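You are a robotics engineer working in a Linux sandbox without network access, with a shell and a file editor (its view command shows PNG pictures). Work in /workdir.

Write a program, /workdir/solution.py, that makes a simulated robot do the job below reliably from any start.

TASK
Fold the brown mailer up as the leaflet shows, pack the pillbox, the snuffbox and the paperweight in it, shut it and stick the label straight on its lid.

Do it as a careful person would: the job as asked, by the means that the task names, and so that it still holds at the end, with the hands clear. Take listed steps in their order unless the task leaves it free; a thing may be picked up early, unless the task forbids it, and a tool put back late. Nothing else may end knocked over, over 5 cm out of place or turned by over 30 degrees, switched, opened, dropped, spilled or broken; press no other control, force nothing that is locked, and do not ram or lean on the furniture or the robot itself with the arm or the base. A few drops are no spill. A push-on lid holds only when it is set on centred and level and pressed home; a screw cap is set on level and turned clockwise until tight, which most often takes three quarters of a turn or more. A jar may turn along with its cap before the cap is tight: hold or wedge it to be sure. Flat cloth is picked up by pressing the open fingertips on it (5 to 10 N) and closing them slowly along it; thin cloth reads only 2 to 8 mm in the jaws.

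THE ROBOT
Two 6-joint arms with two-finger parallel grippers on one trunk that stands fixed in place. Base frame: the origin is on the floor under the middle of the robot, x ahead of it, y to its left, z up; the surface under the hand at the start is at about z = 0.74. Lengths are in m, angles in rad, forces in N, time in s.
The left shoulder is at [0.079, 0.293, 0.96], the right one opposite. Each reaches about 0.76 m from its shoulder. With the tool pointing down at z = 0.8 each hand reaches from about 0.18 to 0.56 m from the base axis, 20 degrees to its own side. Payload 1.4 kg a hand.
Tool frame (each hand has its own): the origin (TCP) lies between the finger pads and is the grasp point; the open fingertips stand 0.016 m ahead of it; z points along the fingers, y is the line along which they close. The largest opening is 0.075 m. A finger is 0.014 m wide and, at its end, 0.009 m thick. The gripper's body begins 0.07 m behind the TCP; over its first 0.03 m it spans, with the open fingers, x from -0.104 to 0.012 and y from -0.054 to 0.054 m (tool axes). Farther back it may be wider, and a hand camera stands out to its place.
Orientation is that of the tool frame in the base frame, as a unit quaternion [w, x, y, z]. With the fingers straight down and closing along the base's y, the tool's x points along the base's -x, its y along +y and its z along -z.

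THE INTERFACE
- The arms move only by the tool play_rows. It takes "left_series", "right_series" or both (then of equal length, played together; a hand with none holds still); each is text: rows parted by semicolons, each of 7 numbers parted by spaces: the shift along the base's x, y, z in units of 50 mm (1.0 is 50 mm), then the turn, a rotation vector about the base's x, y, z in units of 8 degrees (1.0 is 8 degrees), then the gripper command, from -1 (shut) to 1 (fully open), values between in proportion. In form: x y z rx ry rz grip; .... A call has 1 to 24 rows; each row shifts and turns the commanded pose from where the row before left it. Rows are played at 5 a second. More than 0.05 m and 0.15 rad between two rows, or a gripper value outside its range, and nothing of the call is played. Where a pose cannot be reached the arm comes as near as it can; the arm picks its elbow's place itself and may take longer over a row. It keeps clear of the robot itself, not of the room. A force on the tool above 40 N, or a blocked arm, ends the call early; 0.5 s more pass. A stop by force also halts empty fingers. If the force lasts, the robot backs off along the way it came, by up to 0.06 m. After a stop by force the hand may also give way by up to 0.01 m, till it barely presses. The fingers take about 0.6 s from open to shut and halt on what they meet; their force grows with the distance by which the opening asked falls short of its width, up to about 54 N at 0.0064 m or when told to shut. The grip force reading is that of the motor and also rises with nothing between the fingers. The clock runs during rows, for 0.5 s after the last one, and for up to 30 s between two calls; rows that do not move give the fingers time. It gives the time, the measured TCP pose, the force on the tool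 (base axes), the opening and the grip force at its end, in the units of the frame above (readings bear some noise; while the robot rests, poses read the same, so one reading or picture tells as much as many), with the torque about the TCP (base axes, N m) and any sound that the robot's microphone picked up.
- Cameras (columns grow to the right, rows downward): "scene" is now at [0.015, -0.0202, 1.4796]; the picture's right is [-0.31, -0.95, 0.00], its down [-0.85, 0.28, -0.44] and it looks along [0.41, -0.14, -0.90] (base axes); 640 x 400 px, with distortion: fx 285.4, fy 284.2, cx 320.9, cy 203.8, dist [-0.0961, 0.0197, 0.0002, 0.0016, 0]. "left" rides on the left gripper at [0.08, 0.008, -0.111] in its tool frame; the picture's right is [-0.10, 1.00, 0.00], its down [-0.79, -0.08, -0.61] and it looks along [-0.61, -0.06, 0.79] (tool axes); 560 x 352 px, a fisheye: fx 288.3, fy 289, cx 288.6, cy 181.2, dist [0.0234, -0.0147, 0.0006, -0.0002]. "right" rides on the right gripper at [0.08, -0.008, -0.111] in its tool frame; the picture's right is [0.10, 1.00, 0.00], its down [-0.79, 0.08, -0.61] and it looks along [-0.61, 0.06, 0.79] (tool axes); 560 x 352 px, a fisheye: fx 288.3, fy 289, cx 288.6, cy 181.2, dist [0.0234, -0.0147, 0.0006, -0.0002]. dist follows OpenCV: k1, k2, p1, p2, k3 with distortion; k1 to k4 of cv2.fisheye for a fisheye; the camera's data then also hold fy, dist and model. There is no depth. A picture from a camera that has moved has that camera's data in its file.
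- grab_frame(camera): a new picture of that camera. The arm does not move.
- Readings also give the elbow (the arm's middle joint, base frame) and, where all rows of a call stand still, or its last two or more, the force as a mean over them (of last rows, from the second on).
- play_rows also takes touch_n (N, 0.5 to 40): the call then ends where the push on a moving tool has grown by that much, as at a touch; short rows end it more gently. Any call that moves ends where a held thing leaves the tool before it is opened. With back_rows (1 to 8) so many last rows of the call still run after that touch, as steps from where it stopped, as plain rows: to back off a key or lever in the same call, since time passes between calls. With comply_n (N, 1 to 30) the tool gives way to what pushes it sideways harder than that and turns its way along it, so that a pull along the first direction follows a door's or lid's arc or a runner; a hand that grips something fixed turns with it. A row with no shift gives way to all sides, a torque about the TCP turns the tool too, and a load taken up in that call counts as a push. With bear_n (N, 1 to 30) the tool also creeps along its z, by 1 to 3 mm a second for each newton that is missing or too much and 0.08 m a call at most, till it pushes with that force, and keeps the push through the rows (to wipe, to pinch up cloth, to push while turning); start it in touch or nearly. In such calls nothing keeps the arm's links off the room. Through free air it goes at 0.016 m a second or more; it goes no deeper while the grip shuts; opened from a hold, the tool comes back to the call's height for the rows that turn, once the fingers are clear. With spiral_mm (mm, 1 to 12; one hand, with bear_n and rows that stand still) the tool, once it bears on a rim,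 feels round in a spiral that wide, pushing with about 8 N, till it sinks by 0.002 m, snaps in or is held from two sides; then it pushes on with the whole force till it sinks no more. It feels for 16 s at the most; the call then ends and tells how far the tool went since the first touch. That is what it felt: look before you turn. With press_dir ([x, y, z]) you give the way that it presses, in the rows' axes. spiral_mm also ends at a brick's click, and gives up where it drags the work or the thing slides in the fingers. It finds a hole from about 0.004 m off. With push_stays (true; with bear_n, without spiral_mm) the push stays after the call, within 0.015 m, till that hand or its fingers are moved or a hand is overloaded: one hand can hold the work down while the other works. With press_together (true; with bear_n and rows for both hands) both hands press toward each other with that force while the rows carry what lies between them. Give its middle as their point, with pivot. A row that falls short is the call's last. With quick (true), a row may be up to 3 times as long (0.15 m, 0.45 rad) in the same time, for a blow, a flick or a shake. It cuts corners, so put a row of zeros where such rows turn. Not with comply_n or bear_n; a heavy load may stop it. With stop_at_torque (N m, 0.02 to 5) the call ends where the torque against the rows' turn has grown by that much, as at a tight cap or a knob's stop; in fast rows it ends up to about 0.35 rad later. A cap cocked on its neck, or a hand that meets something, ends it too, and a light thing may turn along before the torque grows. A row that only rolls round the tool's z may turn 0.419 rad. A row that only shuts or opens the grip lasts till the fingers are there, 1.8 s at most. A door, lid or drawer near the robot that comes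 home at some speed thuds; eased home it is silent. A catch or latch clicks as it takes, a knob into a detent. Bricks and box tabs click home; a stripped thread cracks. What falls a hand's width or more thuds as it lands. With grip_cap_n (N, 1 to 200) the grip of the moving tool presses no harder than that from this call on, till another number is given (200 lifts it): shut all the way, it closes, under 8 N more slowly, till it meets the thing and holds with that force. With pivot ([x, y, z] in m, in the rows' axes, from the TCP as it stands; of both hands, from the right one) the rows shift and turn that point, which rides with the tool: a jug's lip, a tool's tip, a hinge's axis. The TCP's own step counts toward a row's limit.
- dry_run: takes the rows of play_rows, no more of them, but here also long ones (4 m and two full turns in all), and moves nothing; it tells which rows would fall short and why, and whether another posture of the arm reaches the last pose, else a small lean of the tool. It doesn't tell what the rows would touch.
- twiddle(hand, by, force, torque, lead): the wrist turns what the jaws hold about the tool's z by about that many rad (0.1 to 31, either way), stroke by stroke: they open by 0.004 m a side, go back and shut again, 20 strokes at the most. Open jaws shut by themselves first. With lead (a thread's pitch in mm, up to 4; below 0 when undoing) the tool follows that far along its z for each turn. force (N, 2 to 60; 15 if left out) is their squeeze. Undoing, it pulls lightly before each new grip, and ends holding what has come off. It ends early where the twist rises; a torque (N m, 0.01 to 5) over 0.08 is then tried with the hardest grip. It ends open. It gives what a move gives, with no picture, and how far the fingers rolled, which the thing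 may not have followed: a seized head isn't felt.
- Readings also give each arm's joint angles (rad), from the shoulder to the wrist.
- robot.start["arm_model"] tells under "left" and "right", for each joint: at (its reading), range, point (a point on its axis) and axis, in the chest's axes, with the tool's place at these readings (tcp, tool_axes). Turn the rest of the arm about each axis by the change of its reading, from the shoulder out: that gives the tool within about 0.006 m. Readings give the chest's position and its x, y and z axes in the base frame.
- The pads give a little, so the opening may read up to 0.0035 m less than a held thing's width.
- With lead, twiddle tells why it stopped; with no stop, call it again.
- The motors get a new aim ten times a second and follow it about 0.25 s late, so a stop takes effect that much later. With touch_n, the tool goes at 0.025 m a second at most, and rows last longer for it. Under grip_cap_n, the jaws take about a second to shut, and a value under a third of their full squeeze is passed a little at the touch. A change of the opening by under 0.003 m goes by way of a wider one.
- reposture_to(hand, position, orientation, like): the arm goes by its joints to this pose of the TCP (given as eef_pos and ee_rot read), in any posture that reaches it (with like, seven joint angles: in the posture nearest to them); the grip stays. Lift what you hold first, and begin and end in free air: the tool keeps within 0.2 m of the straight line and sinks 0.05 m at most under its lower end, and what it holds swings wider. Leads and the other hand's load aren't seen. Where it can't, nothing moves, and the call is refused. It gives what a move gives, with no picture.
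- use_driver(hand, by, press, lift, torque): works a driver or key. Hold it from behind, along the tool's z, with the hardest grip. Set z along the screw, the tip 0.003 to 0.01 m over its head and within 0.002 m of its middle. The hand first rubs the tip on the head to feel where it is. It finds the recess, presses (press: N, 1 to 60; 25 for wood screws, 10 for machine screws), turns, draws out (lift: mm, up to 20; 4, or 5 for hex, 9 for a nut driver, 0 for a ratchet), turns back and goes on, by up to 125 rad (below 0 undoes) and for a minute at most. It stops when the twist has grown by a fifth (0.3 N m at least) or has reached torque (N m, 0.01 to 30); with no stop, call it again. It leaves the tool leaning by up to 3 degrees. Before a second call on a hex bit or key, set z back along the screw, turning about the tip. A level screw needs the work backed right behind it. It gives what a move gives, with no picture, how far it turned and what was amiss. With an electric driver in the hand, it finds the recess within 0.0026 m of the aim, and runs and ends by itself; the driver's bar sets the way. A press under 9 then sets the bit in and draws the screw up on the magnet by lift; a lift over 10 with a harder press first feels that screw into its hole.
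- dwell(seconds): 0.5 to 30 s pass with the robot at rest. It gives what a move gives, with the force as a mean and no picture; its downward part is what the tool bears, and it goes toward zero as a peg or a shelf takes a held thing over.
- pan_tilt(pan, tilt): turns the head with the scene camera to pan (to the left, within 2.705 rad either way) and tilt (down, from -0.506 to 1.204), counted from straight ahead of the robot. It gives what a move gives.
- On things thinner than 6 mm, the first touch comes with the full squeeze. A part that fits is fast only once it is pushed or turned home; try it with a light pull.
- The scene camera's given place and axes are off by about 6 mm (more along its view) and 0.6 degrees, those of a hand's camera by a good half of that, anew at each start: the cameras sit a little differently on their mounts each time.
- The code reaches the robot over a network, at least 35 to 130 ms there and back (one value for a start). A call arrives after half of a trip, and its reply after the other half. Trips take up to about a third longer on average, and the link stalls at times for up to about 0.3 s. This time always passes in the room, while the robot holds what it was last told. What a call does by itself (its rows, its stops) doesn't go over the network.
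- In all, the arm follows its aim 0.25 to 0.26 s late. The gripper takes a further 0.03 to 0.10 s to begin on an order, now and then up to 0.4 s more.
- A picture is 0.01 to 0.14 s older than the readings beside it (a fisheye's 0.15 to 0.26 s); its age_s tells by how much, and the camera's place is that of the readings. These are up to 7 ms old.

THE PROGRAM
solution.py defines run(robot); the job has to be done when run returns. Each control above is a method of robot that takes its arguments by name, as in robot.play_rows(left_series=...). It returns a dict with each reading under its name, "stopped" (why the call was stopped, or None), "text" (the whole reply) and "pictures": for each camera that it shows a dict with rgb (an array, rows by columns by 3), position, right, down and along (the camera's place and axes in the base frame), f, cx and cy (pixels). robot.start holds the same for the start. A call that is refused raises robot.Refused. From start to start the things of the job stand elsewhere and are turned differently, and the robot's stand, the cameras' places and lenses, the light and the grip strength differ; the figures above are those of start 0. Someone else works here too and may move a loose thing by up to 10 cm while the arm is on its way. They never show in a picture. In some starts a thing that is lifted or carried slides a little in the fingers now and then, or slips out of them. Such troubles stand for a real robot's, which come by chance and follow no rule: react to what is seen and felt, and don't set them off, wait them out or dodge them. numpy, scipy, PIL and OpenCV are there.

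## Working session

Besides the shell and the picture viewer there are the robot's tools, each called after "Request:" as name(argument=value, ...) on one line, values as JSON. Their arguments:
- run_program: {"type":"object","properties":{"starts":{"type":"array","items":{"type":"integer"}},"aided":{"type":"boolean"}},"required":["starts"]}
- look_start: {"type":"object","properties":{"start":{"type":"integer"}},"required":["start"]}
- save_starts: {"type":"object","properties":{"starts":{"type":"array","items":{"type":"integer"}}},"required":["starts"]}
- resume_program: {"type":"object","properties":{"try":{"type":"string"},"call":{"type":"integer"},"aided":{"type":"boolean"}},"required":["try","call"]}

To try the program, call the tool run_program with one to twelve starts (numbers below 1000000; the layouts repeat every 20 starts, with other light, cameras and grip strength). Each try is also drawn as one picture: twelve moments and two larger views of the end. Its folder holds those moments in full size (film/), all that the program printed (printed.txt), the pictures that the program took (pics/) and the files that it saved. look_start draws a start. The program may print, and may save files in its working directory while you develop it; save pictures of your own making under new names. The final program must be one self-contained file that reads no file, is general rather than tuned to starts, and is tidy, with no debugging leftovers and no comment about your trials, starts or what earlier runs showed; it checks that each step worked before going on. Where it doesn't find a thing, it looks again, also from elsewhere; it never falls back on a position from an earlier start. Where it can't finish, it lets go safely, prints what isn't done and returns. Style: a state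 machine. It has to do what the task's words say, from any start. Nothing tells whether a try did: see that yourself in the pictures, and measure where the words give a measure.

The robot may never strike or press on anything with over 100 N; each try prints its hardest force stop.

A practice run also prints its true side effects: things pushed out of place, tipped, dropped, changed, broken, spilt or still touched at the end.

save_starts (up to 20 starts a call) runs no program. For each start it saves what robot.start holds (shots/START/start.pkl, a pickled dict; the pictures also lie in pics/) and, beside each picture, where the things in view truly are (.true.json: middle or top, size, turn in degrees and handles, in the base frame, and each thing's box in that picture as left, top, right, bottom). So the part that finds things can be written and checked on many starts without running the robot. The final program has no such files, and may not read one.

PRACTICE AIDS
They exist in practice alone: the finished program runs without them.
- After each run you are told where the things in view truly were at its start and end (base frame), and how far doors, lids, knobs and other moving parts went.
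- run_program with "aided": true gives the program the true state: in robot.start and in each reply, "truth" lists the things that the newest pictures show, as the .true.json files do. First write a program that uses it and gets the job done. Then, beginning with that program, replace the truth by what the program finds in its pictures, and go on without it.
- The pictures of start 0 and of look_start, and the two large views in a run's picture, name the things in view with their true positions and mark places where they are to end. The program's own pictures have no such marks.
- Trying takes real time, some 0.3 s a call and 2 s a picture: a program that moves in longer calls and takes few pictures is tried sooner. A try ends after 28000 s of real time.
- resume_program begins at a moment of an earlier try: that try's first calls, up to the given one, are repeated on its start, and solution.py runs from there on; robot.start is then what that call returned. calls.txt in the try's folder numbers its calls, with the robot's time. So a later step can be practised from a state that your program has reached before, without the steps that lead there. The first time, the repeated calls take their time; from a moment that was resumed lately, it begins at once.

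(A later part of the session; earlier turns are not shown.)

```bash
cd /workdir; cat src/h_lid.py src/i_find.py src/i_things.py
```

```text
# ------------------------------------------------------------------ the lid

WING_TOP = 151
STOPS = {'front': (-1, 48, (90, -22, 37)), 'back': (1, 20, (50, 18, 42))}
SQUARE_BACK, NEARLY_SHUT = 91, 22
TUCK_WEDGED, GRIP_DEPTH = 113, 24
PITCH_RANGE = (-50, 10)
TIGHTEST_WEDGE = (127, 30, 42)
PRESS_HOME = [(70, 110, 16, 5), (72, 54, 16, 5), (79, 12, 24, 6), (90, -12, 24, 10)]


def drag_box(rig, box, goal):
    """Pinch the folded box by its front wall and slide it to the goal."""
    point, att, step = np.array([-WALL_U - 2, 10, 30]), (90, 0, 30), box.step_to(goal)
    first, last, above = Side(box, 'right'), Side(goal, 'right'), np.array([0, 28, 50])
    rows = rig.swing('right', first.pose(point + 2 * above, att), 0.04)
    rig.play({'right': rows + rig.line('right', [first.pose(point, att)], after=rows[-1])})
    rig.grip('right', 0)
    way = [Side(box.nudged(step * share), 'right').pose(point, att) for share in np.linspace(0, 1, 5)[1:]]
    rig.move('right', way, 0.06, 20)
    rig.move('right', [last.leg(point, att, gap=20), last.leg(point + 1.5 * above, att)])


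def block_box(rig, side):
    """Stand a fingertip against the front end of a side wall, so that the box cannot turn that way."""
    att = (0, -20, 35)
    point = np.array([-36, OUTER_V + CARD / 2 + side.reach(att, -EY) - 1, 28])
    rows = rig.swing(side.hand, side.pose(point + (0, 50, 60), att), 0)
    rig.play({side.hand: rows + rig.line(side.hand, [side.pose(point + 12 * EY, att), side.pose(point, att)], after=rows[-1])})


def unblock_box(rig, side):
    rig.play({side.hand: let_up(rig, side.hand, side.vector((0, 60, 50)) * MM)})


def fold_wing(rig, side, back):
    """Pinch a wing of the upright lid and turn it far in, so that it springs back to square."""
    wall = Flap((WALL_U, WING_V, CARD / 2), EX, 108)
    wing, lean = Flap(wall.point(back), EY, 27, -EX), 48

    def leg(angle, gap=0, drawn=0):
        pose = side.pose(wing.point(angle), tilted(90 - angle, lean)) * Pose((0, 0, -drawn * MM))
        return Leg(pose, gap * MM, np.r_[0, 0, 0, 0.15 * side.sign * EZ * (angle > 100)])

    start = leg(0, 36, 50)
    rows = rig.swing(side.hand, leg(0, 36, 90).pose, start.gap)
    rig.play({side.hand: rows + rig.line(side.hand, [start, leg(0, 36)], after=rows[-1])})
    rig.move(side.hand, [leg(0)])
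    rig.grip(side.hand, 0)
    rig.move(side.hand, [leg(angle) for angle in np.linspace(0, WING_TOP, 12)[1:]], spin=40)
    rig.robot.dwell(seconds=12)
    rig.move(side.hand, [leg(angle) for angle in np.linspace(WING_TOP, 92, 5)[1:]], spin=40)
    rig.move(side.hand, [leg(89, 24), leg(89, 24, 50)])


def fold_tuck(rig, side, back):
    """Pinch the tuck down to its hinge and bend it forwards."""
    hinge = Flap((WALL_U, 35, CARD / 2), EX, TUCK_U - WALL_U).point(back)
    tuck, first = Flap(hinge, EZ, 8, -EX), back - 90

    def leg(angle, gap, radius=8, give=0.0):
        push = np.array([2.5, 0, -6]) * (gap == 0) * np.clip(angle / 15, 0, 1) * give
        return side.leg(tuck.point(angle, radius), (90, 0, 22, -angle), push, gap)

    start = leg(first + 8, 44, 66)
    rows = rig.swing(side.hand, start.pose.shifted(side.vector((-20, 40, 10)) * MM), start.gap)
    rig.play({side.hand: rows + rig.line(side.hand, [start, leg(first + 8, 44)], after=rows[-1])})
    rig.move(side.hand, [leg(first + 4, 0)], 0.02)
    rig.grip(side.hand, 0)
    rig.move(side.hand, [leg(angle, 0, give=1) for angle in (20, 40, 60, 80)], spin=30)
    rig.robot.dwell(seconds=4)
    rig.move(side.hand, [leg(60, 0, give=0.4), leg(45, 0)], spin=30)
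    rig.grip(side.hand, 0.03)
    rig.move(side.hand, [leg(45, 30, 70)])


class Straddle:
    """The jaws astride the lid's front edge, with the back wall, the lid and the tuck at these angles."""

    def __init__(self, side, back, lid, tuck):
        self.hinge = Flap((WALL_U, 5, CARD / 2), EX, LID_U - WALL_U).point(back)
        self.edge = Flap(Flap(self.hinge, EX, LID_LENGTH).point(back + lid), EX, 50)
        self.side, self.lid, self.tuck = side, back + lid, back + lid + tuck

    def leg(self, behind, ahead, clear=0.0, push=(0, 0)):
        """One fingertip `behind` the edge and `clear` of the lid, the other `ahead` of it on the tuck; `push` is along u and z."""
        rear, front = self.edge.point(self.lid, -behind, CARD / 2 + clear), self.edge.point(self.tuck, ahead, CARD / 2)
        u, _, z = rear - front
        gap, pitch = np.hypot(u, z), np.clip(np.degrees(np.arctan2(-z, u)), *PITCH_RANGE)
        lever = gap / 2 * (sind(pitch) * EZ - cosd(pitch) * EX)
        return Leg(self.side.pose(front - lever if pitch > 0 else rear + lever, (90, 0, 42, pitch)), gap * MM, self.side.wrench((push[0], 0, push[1]), lever * (clear > 1)))


def feel_lid(rig, side):
    """From where the fingertips astride the lid's edge are: the angles of lid and tuck, and each tip's distance from the edge."""
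    def bearing(point, hinge):
        u, _, z = point - hinge
        return np.degrees(np.arctan2(z, u) + CARD / 2 / np.hypot(u, z)) % 360, np.hypot(u, z)

    tip, hinge = rig.tip(side.hand), Straddle(side, SQUARE_BACK, 0, 0).hinge
    front, rear = sorted((side.local(tip.apply(way * rig.opening(side.hand) / 2 * EY)) for way in (-1, 1)), key=lambda point: point[0])
    lid, radius = bearing(rear, hinge)
    tuck, ahead = bearing(front, Flap(hinge, EX, LID_LENGTH).point(lid))
    return lid - SQUARE_BACK, tuck - lid, LID_LENGTH - radius, ahead


def wedge_tuck(rig, mailer):
    """Press the tuck down, far from its hinge, till it and the lid are wedged between the jaws. Tells whether they are."""
    side, start = mailer.side('right'), np.array([mailer['back'], mailer['lid'], mailer['tuck']])
    lid = np.interp(mailer['back'] + mailer['lid'], (86, 104, 146), (6, 20, 50))
    goal, slope = np.array([SQUARE_BACK, lid, TUCK_WEDGED]), np.interp(lid, (6, 20, 50), (18, 32, 72))

    def leg(share, ahead, clear, force, slope):
        return Straddle(side, *(start + share * (goal - start))).leg(GRIP_DEPTH, ahead, clear, (force * sind(slope), -force * cosd(slope)))

    first = leg(-0.15 * (mailer['lid'] > 25), 38, 7, 0, 0)
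    rows = rig.swing('right', first.pose.shifted(side.vector((-8, 25, 45)) * MM), first.gap)
    rig.play({'right': rows + rig.line('right', [first.pose.shifted(0.016 * EZ)], after=rows[-1])})
    rig.move('right', [first, leg(0.3, 40, 6, 3.4, slope - 12), leg(0.65, 39, 4, 5.6, slope), leg(1, 31, 2, 7.5, slope)], 0.04)
    if rig.opening('right') > rig.row['right'].gap + 0.006:
        return False
    for _ in range(2):
        _, tuck, behind, ahead = feel_lid(rig, side)
        if 90 < tuck < TUCK_WEDGED - 1:
            narrower = np.radians(TUCK_WEDGED + 4 - tuck) * min(behind, ahead) * 0.85
            rig.grip('right', rig.row['right'].gap - np.clip(narrower, 3.2, 7) * MM)
    return feel_lid(rig, side)[1] > 105


def lower_lid(rig, box, wedge, goal, enough):
    """Carry the lid down with the tuck wedged against it, harder if need be. Tells whether it came far enough.

    A tuck that is bent too far would stay slack in the box, so the jaws then bear down less.
    """
    side, (tuck, *tips) = Side(box, 'right'), wedge

    def leg(angle, share, more):
        usual = np.array([np.interp(angle, (20, 45, 68), parts) for parts in ((-1.6, -1.2, 0), (-7.5, -5, -5))])
        push = share * usual + more * np.array([-0.45, -0.89])
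        return Straddle(side, SQUARE_BACK, angle, tuck).leg(*tips, 0, push)._replace(gap=None)

    for more in (0, 2.5, 5, 8):
        lid, bend = feel_lid(rig, side)[:2]
        if lid >= enough:
            return True
        angles = [goal] if more else np.linspace(lid + 5, goal, 3)
        rig.move('right', [leg(angle, np.interp(bend, (123, 140), (1, 0.5)), more) for angle in angles], 0.05)
    return feel_lid(rig, side)[0] >= enough


def astride(box, lid, tuck, ahead, down):
    """A leg that presses on the lid with one fingertip; the other is where a tuck at this angle would be."""
    return Straddle(Side(box, 'right'), SQUARE_BACK, lid, tuck).leg(GRIP_DEPTH, ahead, 0, (0, -down))


def leave_lid(rig):
    hand = rig.aimed('right')
    way_up = [hand.shifted(0.008 * EZ), Leg(hand.shifted(0.025 * EZ), OPENING), hand.shifted((TABLE_Z + 0.185 - hand.p[2]) * EZ)]
    rig.move('right', [Leg(None, push=NO_PUSH)] + way_up)


def stand_stop(rig, side, wall):
    """Press the fingertips on the table at the foot of the front or back wall, so that the box cannot slide that way."""
    way, w, att = STOPS[wall]
    foot = np.array([way * (WALL_U + CARD / 2 + side.reach(att, -way * EX) + 0.5), w, side.reach(att, -EZ)])
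    hold_down(rig, side, foot, att, np.array([-2 * way, 0, -14]), above=(20 * way, 20, 60), near=(12 * way, 0, 8))


def close_lid(rig, mailer, locate):
    """Shut the lid with the right hand, while the left one first keeps the box from sliding and then watches it.

    `locate` finds the box, given its last pose and, for any pose, the angles that the hinges then seem to have.
    """
    def angles(box):
        return {'back': SQUARE_BACK, 'lid': feel_lid(rig, Side(box, 'right'))[0], 'tuck': wedge[0] + 6}

    stand_stop(rig, mailer.side('left'), 'back' if mailer['lid'] > 25 else 'front')
    wedged = wedge_tuck(rig, mailer)
    wedge = np.minimum(feel_lid(rig, mailer.side('right'))[1:], TIGHTEST_WEDGE)
    half_shut = wedged and all(lower_lid(rig, mailer.pose, wedge, *stage) for stage in ((22, 14), (46, 39)))
    rig.play({'left': let_up(rig, 'left', -0.08 * rig.aimed('left').R[:, 2])})
    box = half_shut and locate(mailer.pose, angles)
    if box and lower_lid(rig, box, wedge, 69, 64):
        box = locate(box, angles) or box
        rig.move('right', [astride(box, *key) for key in PRESS_HOME], 0.05)
        rig.robot.dwell(seconds=6)
    else:
        rig.move('right', [Leg(None, OPENING, NO_PUSH)])
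    leave_lid(rig)


def is_shut(mailer, gape=2.5):
    return mailer['back'] + mailer['lid'] > 180 - gape


def press_lid(rig, mailer):
    """Press home a lid whose tuck is inside the box, and squeeze the front wall upright against the tuck."""
    pressed, before, squeeze = (astride(mailer.pose, 90, tuck, ahead, 10) for tuck, ahead in ((-10, 26), (35, 26), (104, 14)))
    touch = pressed.pose.shifted((8 + (LID_LENGTH - GRIP_DEPTH) * sind(mailer['back'] + mailer['lid'])) * MM * EZ)
    rows = rig.swing('right', touch.shifted(0.04 * EZ), pressed.gap)
    rig.play({'right': rows + rig.line('right', [touch, pressed], 0.05, after=rows[-1])})
    rig.move('right', [before, squeeze], 0.012, 15)
    rig.robot.dwell(seconds=12)
    rig.move('right', [before], 0.012, 15)
    leave_lid(rig)


# --------------------------------------- things and label in pictures

def level_grid(around, reach, cell, z):
    """Points of a level grid, rows along y and columns along x."""
    xs, ys = (np.arange(-r, r + cell / 2, cell) + middle for middle, r in zip(around, np.broadcast_to(reach, 2)))
    return np.stack([*np.meshgrid(xs, ys), np.full((len(ys), len(xs)), z)], -1)


def best_match(evidence, cell, inner, outer, yaws=(0,)):
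    """Where a patch of evidence fills a rounded box of half sizes `inner` and ends before `outer`: score, row, column, yaw."""
    grid, best = level_grid((0, 0), np.hypot(*outer) // cell * cell + 3 * cell, cell, 0), (-np.inf,)
    padded = np.pad(np.float32(evidence), len(grid) // 2)
    for yaw in yaws:
        spots, power = np.abs(Pose.level(0, 0, yaw, 0).local(grid)[..., :2]), 2 if inner[0] == inner[1] else 8
        core, near, rim = (((spots / size) ** power).sum(axis=2) < 1 for size in (inner, outer, np.add(outer, 3 * cell)))
        scores = cv2.matchTemplate(padded, np.float32(core / core.sum() - 1.5 * (rim & ~near) / (rim & ~near).sum()), cv2.TM_CCORR)
        _, score, _, (column, row) = cv2.minMaxLoc(scores)
        best = max(best, (score, row, column, yaw))
    return best


def grown(mask, cells):
    return cv2.dilate(np.uint8(mask), np.ones((2 * int(cells) + 1,) * 2)) > 0


def large_gold(view, grid):
    """The cells of a level grid that show something golden and far larger than the paperweight."""
    cell, first, last = 0.004, grid[0, 0], grid[-1, -1]
    wide = level_grid((first + last)[:2] / 2, (last - first)[:2] / 2 + 0.2, cell, first[2])
    gold = view.sample(view.yellow, view.project(wide)) > 0.17
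    _, blobs, stats, _ = cv2.connectedComponentsWithStats(np.uint8(grown(gold, 1)))
    large = grown(gold & (stats[blobs, cv2.CC_STAT_AREA] * cell ** 2 > 0.009), 4)
    columns, rows, _ = np.moveaxis(np.int32((grid - wide[0, 0]) / cell), 2, 0)
    return large[rows, columns]


MARKS = {'pillbox': (22, (14, 14), (20, 20)), 'snuffbox': (22, (11, 18), (17, 25)), 'paperweight': (9, (14, 14), (27, 27))}


def find_thing(view, name, around, reach):
    """A thing's pose on the table by the colour of its top, and how fully that shows (0 to 1)."""
    height, inner, outer = (np.multiply(size, MM) for size in MARKS[name])
    cell = 0.002 if np.max(reach) > 0.15 else 0.001
    grid = level_grid(around, reach, cell, TABLE_Z + height)
    pixels = view.project(grid)
    red, yellow, light = (view.sample(image, pixels) for image in (view.red, view.yellow, view.light))
    marks = {'pillbox': (red > 0.23) & (yellow < 0.12), 'snuffbox': (red < -0.12) & (yellow > 0.1)}
    if name in marks:
        glare = (light > 380) & ((red > 0.05) & (yellow < 0.06) if name == 'pillbox' else red < -0.004)
        mark = marks[name] | glare & grown(marks[name], 0.012 / cell)
    else:
        others = grown(marks['pillbox'] | marks['snuffbox'], 0.006 / cell) | large_gold(view, grid)
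        mark = ((yellow > 0.17) | (light > 520) & (yellow > 0.09)) & (red > -0.04) & ~others
        outer = np.maximum(outer, -0.02 / unit(np.r_[around, TABLE_Z] - view.pose.p)[2]).clip(0, 0.036)
    mark = ~grown(~grown(mark, 0.003 / cell), 0.003 / cell)
    score, row, column, yaw = best_match(mark, cell, inner, outer, range(0, 180, 15) if name == 'snuffbox' else (0,))
    middle = grid[row, column]
    for _ in range(3 * (score > 0.2)):
        points = grid[mark & (np.linalg.norm(grid - middle, axis=2) < outer[1] + 0.002)]
        middle, (xx, xy, _, yy) = points.mean(axis=0), np.cov(points[:, :2].T).ravel()
        yaw = np.degrees(np.arctan2(2 * xy, xx - yy)) / 2 + 90
    return Pose.level(*middle[:2], yaw), score


LABEL_LENGTH, LABEL_WIDTH, LABEL_Z = 75, 50, TABLE_Z + FEEDER_SIZE[2]


def fit_label(view, label):
    """The label's pose, set right within its own plane by its bright edges, and the share of them that shows."""
    half = np.array([LABEL_LENGTH, LABEL_WIDTH, 0]) / 2
    outward = np.repeat([EX, -EX, EY, -EY], [9, 9, 13, 13], axis=0)
    along = np.concatenate([np.linspace(-0.85, 0.85, count) for count in (9, 9, 13, 13)])
    points = half * (outward + along[:, None] * np.cross(EZ, outward))
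    J = np.c_[outward[:, :2], np.cross(points, outward)[:, 2], np.ones(len(points))]
    for reach in (8, 5, 3):
        offsets = np.arange(-reach - 2, reach + 2.1, 0.25)
        light = view.sample(view.light, view.project(label.apply((points[:, None] + offsets[:, None] * outward[:, None]) * MM)), np.nan)
        drop = np.nan_to_num(light[:, :-16] - light[:, 16:]) * (light[:, :-16] > 430)
        top = (drop - 0.8 * drop.max(axis=1, keepdims=True)).clip(0) + 1e-9
        miss, clear, step = top @ offsets[8:-8] / top.sum(axis=1), drop.max(axis=1) > 90, np.zeros(4)
        for width in (reach, 2, 1):
            robust = J.T * clear / (1 + ((miss - J @ step) / width) ** 2)
            step = np.linalg.solve(robust @ J + np.diag([0.01, 0.01, 10, 3]), robust @ miss)
        label = label * Pose((step[0] * MM, step[1] * MM, 0), turn(step[2] * EZ))
    return label, np.mean(clear & (np.abs(miss - J @ step) < 1.5))


def find_label(view, around, reach, z=LABEL_Z):
    """The pose of a label that lies level at this height, and how fully it shows (0 to 1)."""
    cell = 0.002
    grid = level_grid(around, reach, cell, z)
    white = view.sample((view.light > 450) & (np.abs(view.red) < 0.04) & (np.abs(view.yellow) < 0.06), view.project(grid))
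    white = cv2.morphologyEx(white, cv2.MORPH_CLOSE, np.ones((5, 5)))
    filled, row, column, yaw = best_match(white, cell, (0.033, 0.021), (0.042, 0.030), range(-80, 81, 8))
    label, edged = fit_label(view, Pose.level(*grid[row, column, :2], yaw, z))
    return label, min(filled + 0.1, edged)


# ---------------------------------------------------------- things to pack

Thing = namedtuple('Thing', 'width length u lean')
THINGS = {'pillbox': Thing(40, 40, 8, 35), 'paperweight': Thing(38, 38, 8, 35), 'snuffbox': Thing(34, 50, -12, 29)}
SLOTS, SLOT_ROOM = (-43, 43, 0), 47
GRASP_HEIGHT, SPARE_OPENING, GOOD_ROOM = 11 * MM, 26 * MM, 22 * MM
ASIDE_SPOTS = [(x, y) for y in (0.325, 0.395) for x in (0.47, 0.395, 0.545, 0.43, 0.51)] + [(0.32, 0.4), (0.28, 0.42), (0.42, 0.46), (0.34, 0.46)]

Grasp = namedtuple('Grasp', 'yaw lean width')


def inside(spot, box):
    u, v, _ = box.local(spot) / MM
    return abs(u) < 42 and abs(v) < 82


def in_the_way(spot, middle):
    """Whether a thing stands where the left hand works on a mailer that lies at this y."""
    return spot[1] - middle < (0.375 if spot[0] < 0.37 else 0.305)


def grasp_pose(spot, grasp):
    """The tip pose that has a thing standing on this spot between the left hand's pads."""
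    return Pose(spot + GRASP_HEIGHT * EZ, attitude(grasp.yaw, grasp.lean, grasp.yaw + 180)) * Pose((0, 0, 6 * MM))


def clearance(pose, gap, spots):
    """How far the hand stays from things standing on these spots."""
    points = pose.apply(np.vstack([finger_hull(gap), HAND_HULL]))
    return min((np.maximum(np.linalg.norm((points - spot)[:, :2], axis=1) - 0.028, points[:, 2] - spot[2] - 0.026).min() for spot in spots), default=1.0)


def grasp_room(rig, spot, grasp, others):
    pose = grasp_pose(spot, grasp)
    poses, gap = [pose, pose.shifted(0.036 * EZ)], grasp.width + SPARE_OPENING
    room = min(rig.room('left', poses), 1.5 * clearance(pose, gap, others), 4 * hand_distances(poses, gap, rig.card).min() - 0.016, GOOD_ROOM)
    return room - 0.00003 * abs(grasp.yaw + 15) - 0.00004 * abs(grasp.lean - 30)


def choose_grasp(rig, name, spot, others, packing):
    """The most roomy grasp of a thing, or None. For packing, it has to suit the thing's place in the box."""
    thing = THINGS[name]
    if thing.width == thing.length:
        ways = [(yaw, thing.width) for yaw in range(-105, 61, 15)]
    else:
        ways = [(wrap(spot.yaw + 90 * k), thing.width if k % 2 else thing.length) for k in range(4) if k % 2 or not packing]
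    grasps = [Grasp(yaw, lean, width * MM) for yaw, width in ways for lean in ([thing.lean] if packing else [30, 15, 0, -15, 38, 45])]
    room, grasp = max((grasp_room(rig, spot.p, grasp, others) - 0.2 * (grasp.width - thing.width * MM), grasp) for grasp in grasps)
    return grasp if room > (0.008 if packing else -0.015) else None


def choose_aside(rig, name, grasp, middle, others):
    """Where to set a thing down so that it is out of the way and stands as packing needs it."""
    thing, best = THINGS[name], (-np.inf, None)
    yaws = (-15, -50, -90, 20, 60) if thing.width == thing.length else (-15, -40, 10) if grasp.width < 0.04 else (-90, -70, 60)
    for rank, (x, y) in enumerate(ASIDE_SPOTS):
        spot = np.array([x, middle + y, TABLE_Z])
        if best[0] > GOOD_ROOM - 0.001 * rank:
            break
        for yaw in yaws if all(np.linalg.norm(spot - other) > 0.068 for other in others) else ():
            room = grasp_room(rig, spot, grasp._replace(yaw=yaw), others) - 0.001 * rank
            if room > best[0]:
                best = room, grasp_pose(spot, grasp._replace(yaw=yaw))
    return best[1]


def pick(rig, spot, grasp):
    """Grasp a thing from just above it and lift it a little. Tells whether it is in the hand."""
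    pose = grasp_pose(spot, grasp)
    above = Leg(pose.shifted(0.035 * EZ), min(grasp.width + SPARE_OPENING, OPENING))
    if rig.move('left', [above, pose], 0.07):
        rig.grip('left', 0)
        if holds(rig, grasp) and rig.move('left', [pose.shifted(0.036 * EZ)], 0.06, carrying=True) and holds(rig, grasp):
            return True
    rig.grip('left', above.gap)
    rig.move('left', [above])
    return False


def holds(rig, grasp):
    return abs(rig.opening('left') + 0.0015 - grasp.width) < 0.004


def carry(rig, grasp, way):
    """Carry the held thing along the way, let it go at the end and draw the hand up. Tells whether it got there."""
    if not (rig.move('left', way[:-1], 0.12, carrying=True) and holds(rig, grasp)):
        return False
    rig.move('left', way[-1:], 0.05, carrying=True)
    rig.grip('left', grasp.width + 0.006)
    rig.move('left', way[-2:-1])
    return True


def slot_room(v, taken):
    return min((abs(v - other) for other in taken), default=np.inf)


def way_into_box(box, u, v, grasp):
    """Poses beside the box, over a place on its floor and at that place."""
    grasp = grasp._replace(yaw=box.yaw)
    goal = grasp_pose(box.apply(np.array([u, v, CARD]) * MM), grasp)
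    return [grasp_pose(box.apply((-0.02, 0.17, 0.072)), grasp), goal.shifted(box.R @ (-0.004, 0, 0.069)), goal]


def widen_slot(rig, box, slot, taken):
    """Put the shut fingertips between the things in the box and open them, to make room for one more."""
    grasp = Grasp(0, 35, 0)
    entry = max(range(-60, 61, 2), key=lambda v: min(slot_room(v, taken), 36) - 0.2 * abs(v - slot))
    way, (beside, above, goal) = (way_into_box(box, 4, v, grasp) for v in (entry, slot))
    rows = rig.swing('left', beside.shifted(0.03 * EZ), 0)
    rig.play({'left': rows + rig.line('left', way[1:2], 0.12, after=rows[-1])})
    if rig.move('left', way[2:], 0.05):
        rig.play({'left': rig.line('left', [Leg(goal, (56 - abs(slot) / 4) * MM)], 0.03, least=8)})
    rig.move('left', [Leg(None, 0.02), above, beside.shifted(0.03 * EZ)], 0.12)


def pack(rig, name, grasp, box, slot):
    """Carry the held thing over the left wall to its place in the box."""
    way = way_into_box(box, THINGS[name].u, slot, grasp)
    carry(rig, grasp, way)
    rig.move('left', [way[0].shifted(0.03 * EZ)], 0.15)
```

```bash
cd /workdir; cat src/j_label.py src/j_zeyes.py
```

```text
# ---------------------------------------------------------------- the label

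LABEL_DEPTH, OVERHANG = 8, 24
LABEL_PLACE = np.array([2, -26, LID_HEIGHT + CARD / 2])
LAY_PITCH, OVER_LID = 55, (8, 70)
LAY = [(24.5, 50), (24.5, 41), (18, 30), (14, 20), (12.3, 13), (11.5, 8.5)]

Hold = namedtuple('Hold', 'roll slant pitch')


def label_pose(place, hold, along, up):
    """The tip pose for the right hand with the near end of a label between its jaws; `along` counts from that end."""
    axes = about(EY, -hold.pitch) @ attitude(hold.roll, hold.slant, 90)
    return place * Pose(np.array([along - LABEL_LENGTH / 2, 0, up]) * MM, axes)


def label_place(box):
    return box * Pose(LABEL_PLACE * MM)


def scoop(label, hold):
    """Legs that bring the lower finger under the label's free end, and lift that end while the jaws shut."""
    finger, jaws = np.array([sind(hold.pitch), -cosd(hold.pitch)]), np.array([cosd(hold.pitch), sind(hold.pitch)])
    wide, bend = max(20, (7 - LABEL_DEPTH * finger[1]) / jaws[1]), 0.66 * (90 - hold.pitch)
    touch = LABEL_DEPTH * finger
    tips = [((-5, 30), wide + 6), ((-5, touch[1] - 4), wide + 6), (touch - (0, 4), wide + 6)]
    tips += [(touch + OVERHANG * np.array([1 - cosd(bend * share), sind(bend * share)]), wide * (1 - share)) for share in (0, 0.5, 1)]
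    return [Leg(label_pose(label, hold, *(tip + gap / 2 * jaws)), gap * MM) for tip, gap in tips]


def label_in_hand(tip, hold):
    """Where a label that is held so should be; it droops a little."""
    end = tip * label_pose(Pose(), hold, LABEL_LENGTH / 2, 0).inverse() * Pose(R=about(EY, 93 - hold.pitch))
    return end * Pose((LABEL_LENGTH / 2 - LABEL_DEPTH) * MM * EX)


def approach_label(rig, legs):
    rows = rig.swing('right', legs[0].pose.shifted(0.03 * EZ), legs[0].gap)
    return rows + rig.line('right', legs[:3], 0.04, after=rows[-1])


def choose_hold(rig, label, box):
    """The flattest way to hold the label that leaves room, both on the feeder and over the lid."""
    arm, holds = rig.arms['right'], []
    for roll in (-90, 90):
        for slant in range(-30, 31, 15):
            laying = Hold(roll, slant, LAY_PITCH)
            laid = min(arm.room(label_pose(label_place(box), laying, *key)) for key in (LAY[-1], (-25, 14), OVER_LID))
            for pitch in (55, 45, 35, 25, 15):
                hold = laying._replace(pitch=pitch)
                poses = [leg.pose for leg in scoop(label, hold)[1:3]] + [label_pose(label, hold, 25, 90)]
                room = min(laid, 0.016, *map(arm.room, poses))
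                if room > -0.002:
                    holds.append((room - 0.00008 * abs(slant) - 0.0005 * (LAY_PITCH - pitch) - 0.002 * (roll > 0), hold))
    for _, hold in sorted(holds, reverse=True):
        if rig.in_reach('right', approach_label(rig, scoop(label, hold))):
            return hold
    raise Failure('could not reach the label')


def take_label(rig, label, hold):
    """Pinch the label's free end and peel it off the feeder."""
    legs = scoop(label, hold)
    rig.play({'right': approach_label(rig, legs)})
    rig.move('right', legs[3:], 0.008)
    rig.grip('right', 0)
    rig.move('right', [label_pose(label, hold, *key) for key in ((17, 27), (25, 55), (25, 90))], 0.04)


def label_spot(along, aside=0):
    """A point over the label's place, in the left side's terms."""
    return LABEL_PLACE + (along - LABEL_LENGTH / 2, aside, 1)


def lay_label(rig, box, hold, slip):
    """Set the label's far end on the lid, lay the rest down, pin it with the other hand and draw the jaws off it."""
    place, left, att = label_place(box) * slip.inverse(), Side(box, 'left'), (86, 27, 31)

    def leg(along, up, gap=0):
        return Leg(label_pose(place, hold, along, up), gap * MM)

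    rig.move('right', [leg(*key) for key in LAY], 0.03)
    hold_down(rig, left, label_spot(66), att, 8, above=(0, 0, 50))
    rig.move('left', [left.leg(label_spot(64) + 9 * EZ, att), left.leg(label_spot(47) + 10 * EZ, att), left.leg(label_spot(47), att, -10 * EZ)], 0.05)
    rig.move('right', [leg(12.5, 11.5, 8)], 0.01)
    rig.grip('right', 0.008)
    rig.move('right', [leg(-12, 11.5, 8)], 0.02)
    rig.move('right', [leg(-25, 14, 8), leg(-25, 50, 8)], 0.04)
    rig.play({'left': let_up(rig, 'left', 0.04 * EZ)})


def press_label(rig, box):
    """Dab the whole label down, from the part that sticks towards its ends."""
    left, att, legs = Side(box, 'left'), tilted(20, 12), []
    for gap, stops in ((3, (42, 30, 18, 6, 56, 69)), (29, (69, 56, 43, 30, 18, 6))):
        for along in stops:
            over = left.leg(label_spot(along) + 9 * EZ, att, gap=gap)
            legs += [over, left.leg(label_spot(along), att, -8 * EZ), over]
    rows = rig.swing('left', legs[0].pose.shifted(0.04 * EZ), legs[0].gap)
    rig.play({'left': rows + rig.line('left', legs + [legs[-1].pose.shifted(0.06 * EZ)], 0.04, after=rows[-1])})


# ------------------------------------------------------------------ looking

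def watch_pose(box, hand):
    """A pose from which a hand's camera has the whole mailer in view."""
    level = Pose.level(max(box.p[0], 0.345), box.p[1], np.clip(box.yaw, -8, 8))
    return Side(level, hand).pose((-70, 160, 220), (25, -8, 22))


THING_AREA, LABEL_AREA = ((0.44, 0.2), (0.29, 0.42)), ((0.38, -0.38), (0.22, 0.24))


class Eyes:
    """Finds the things of the job in the cameras' pictures."""

    def __init__(self, rig):
        self.rig, self.views = rig, []

    def find_blank(self, attempt):
        """The flat blank's pose by the scene camera, which is set right by it."""
        rig = self.rig
        rig.robot.pan_tilt(pan=(0, -0.25, 0.25, 0)[attempt % 4 - 1], tilt=1.12)
        view = rig.look('scene')
        blank, fit = search_blank(view, Pose.level(0.32, 0, 0), 0.27, np.arange(-48, 49, 4))
        for reaches in ((12, 8, 5, 3), (4, 3, 3)):
            camera, _ = camera_from_blank(view, blank, view.pose, reaches, (0.02, 0.03))
            if camera is None:
                return None
            seen = view.pose * camera.inverse() * blank
            blank = Pose.level(*view.on_level(view.project(seen.p)[None], TABLE_Z)[0, :2], seen.yaw)
        camera, _ = camera_from_blank(view, blank, view.pose, (4, 3, 3), (0.006, 0.01))
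        if camera is None:
            return None
        rig.scene_error = rig.scene_error * view.pose.inverse() * camera
        return blank

    def watch(self, box):
        """Pictures of the mailer from both hands and the head."""
        rig = self.rig
        rig.fly({hand: watch_pose(box, hand) for hand in HANDS}, OPENING)
        return [rig.look('scene'), rig.look('left', steady=True), rig.look('right')]

    def survey(self, mailer, expected, fixed):
        """The mailer as it is now. If it isn't seen where it should be, it is sought all over the table."""
        for attempt in range(3):
            self.views = self.watch(mailer.pose)
            seen, support = fit_mailer(self.views, mailer, expected, fixed)
            if support < 0.8 * WELL_SEEN:
                park(self.rig)
                guess = mailer.folded(expected) if attempt else mailer
                pose, _ = search_mailer(self.rig.look('scene'), guess, 0.22, mailer.pose.yaw + np.arange(-90, 91, 6))
                mailer = Mailer(pose, mailer.angles)
            elif attempt or np.linalg.norm(seen.pose.p - mailer.pose.p) < 0.07:
                return seen.folded({'lid': 180 - seen['back'] - lid_gape(self.views[1:], seen.pose)}) if is_shut(seen, NEARLY_SHUT) else seen
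            else:
                mailer, self.rig.card = seen, Shape(seen).points()
        raise Failure('lost sight of the mailer')

    def glance(self, mailer, expected, fixed):
        """The mailer's pose by the head and the left hand while the right hand is at work on it, or None.

        It may have slid to or from the robot; `expected` gives, for a pose, the likely angles of the hinges in work.
        """
        self.rig.fly({'left': watch_pose(mailer.pose, 'left')}, OPENING)
        views, fits = [self.rig.look('scene'), self.rig.look('left', steady=True)], []
        for slid in (0, -12, 12, -24, 24):
            pose = mailer.pose * Pose(slid * MM * EX)
            angles = expected(pose)
            fits.append(Fit(views, Mailer(pose, mailer.angles | angles | fixed)))
            fits[-1].refine((8, 5, 3, 3), [0.3 if name in fixed else 8 if name in angles else 2 for name in NAMES])
        fit = max(fits, key=lambda fit: fit.support().sum())
        return fit.mailer.pose if fit.support().sum() > WELL_SEEN else None

    def tour(self, hand, area, z):
        """Views of an area, each with the part to search: from the head with the hands parked, then also from a hand over it."""
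        rig, (middle, reach) = self.rig, area
        park(rig)
        yield rig.look('scene'), middle, reach
        for share in ((0, 0), (-0.3, 0.45), (0.3, 0.3), (0, -0.45)):
            target = middle + np.multiply(share, reach) * (1, SIDE[hand])
            pose = looking_at(hand, np.r_[target, z], 0, 12, 180, 0.34)
            if rig.arms[hand].room(pose) > 0:
                rig.play({hand: rig.swing(hand, pose, OPENING)})
                yield rig.look('scene'), middle, reach
                yield rig.look(hand, steady=True), target, 0.18

    def find_things(self):
        """Where each of the things to pack stands."""
        spots = {}
        for view, around, reach in self.tour('left', THING_AREA, TABLE_Z):
            for name in THINGS.keys() - spots.keys():
                spot, score = find_thing(view, name, around, reach)
                if score > 0.7:
                    spots[name] = spot
            if len(spots) == len(THINGS):
                return {name: spots[name] for name in THINGS}
        raise Failure('could not find the ' + ' and the '.join(THINGS.keys() - spots.keys()))

    def look_closely(self, name, spot, grasp):
        """A thing's pose from just before the grasp, or None if it isn't there."""
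        rig = self.rig
        rig.fly({'left': grasp_pose(spot.p, grasp) * Pose((0, 0, -0.07))}, OPENING)
        view = rig.look('left', steady=True)
        for reach, least in ((0.045, 0.5), (0.12, 0.65)):
            found, score = find_thing(view, name, spot.p[:2], reach)
            if score > least:
                return found
        return None

    def find_label(self):
        """The label's pose on its feeder."""
        for view, around, reach in self.tour('right', LABEL_AREA, LABEL_Z):
            label, score = find_label(view, around, reach)
            if score > 0.7:
                return label
        raise Failure('could not find the label')

    def look_at_label(self, label):
        """The label's pose from close by, or None if it isn't there."""
        rig = self.rig
        rig.play({'right': rig.swing('right', looking_at('right', label.p, label.yaw, 0, 0, 0.19), OPENING)})
        label, score = find_label(rig.look('right', steady=True), label.p[:2], 0.07)
        return label if score > 0.7 else None

    def label_slip(self, hold):
        """How the label lies in the right hand, against how it should, or None if it isn't there."""
        rig = self.rig
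        meant = label_in_hand(rig.tip('right'), hold)
        fits = [fit_label(view, fit_label(view, meant)[0]) for view in (rig.look('scene'), rig.look('left'))]
        label, score = fits[0] if fits[0][1] > 0.4 else max(fits, key=lambda fit: fit[1])
        return None if score < 0.2 else meant.inverse() * label if score > 0.4 else Pose()

    def label_on_lid(self, box):
        """The label's pose against its place on the lid by the latest survey, or None if it isn't there."""
        place = label_place(box)
        label, score = max((find_label(view, place.p[:2], 0.07, place.p[2]) for view in self.views), key=lambda found: min(found[1], 0.8))
        return place.inverse() * label if score > 0.6 else None
```

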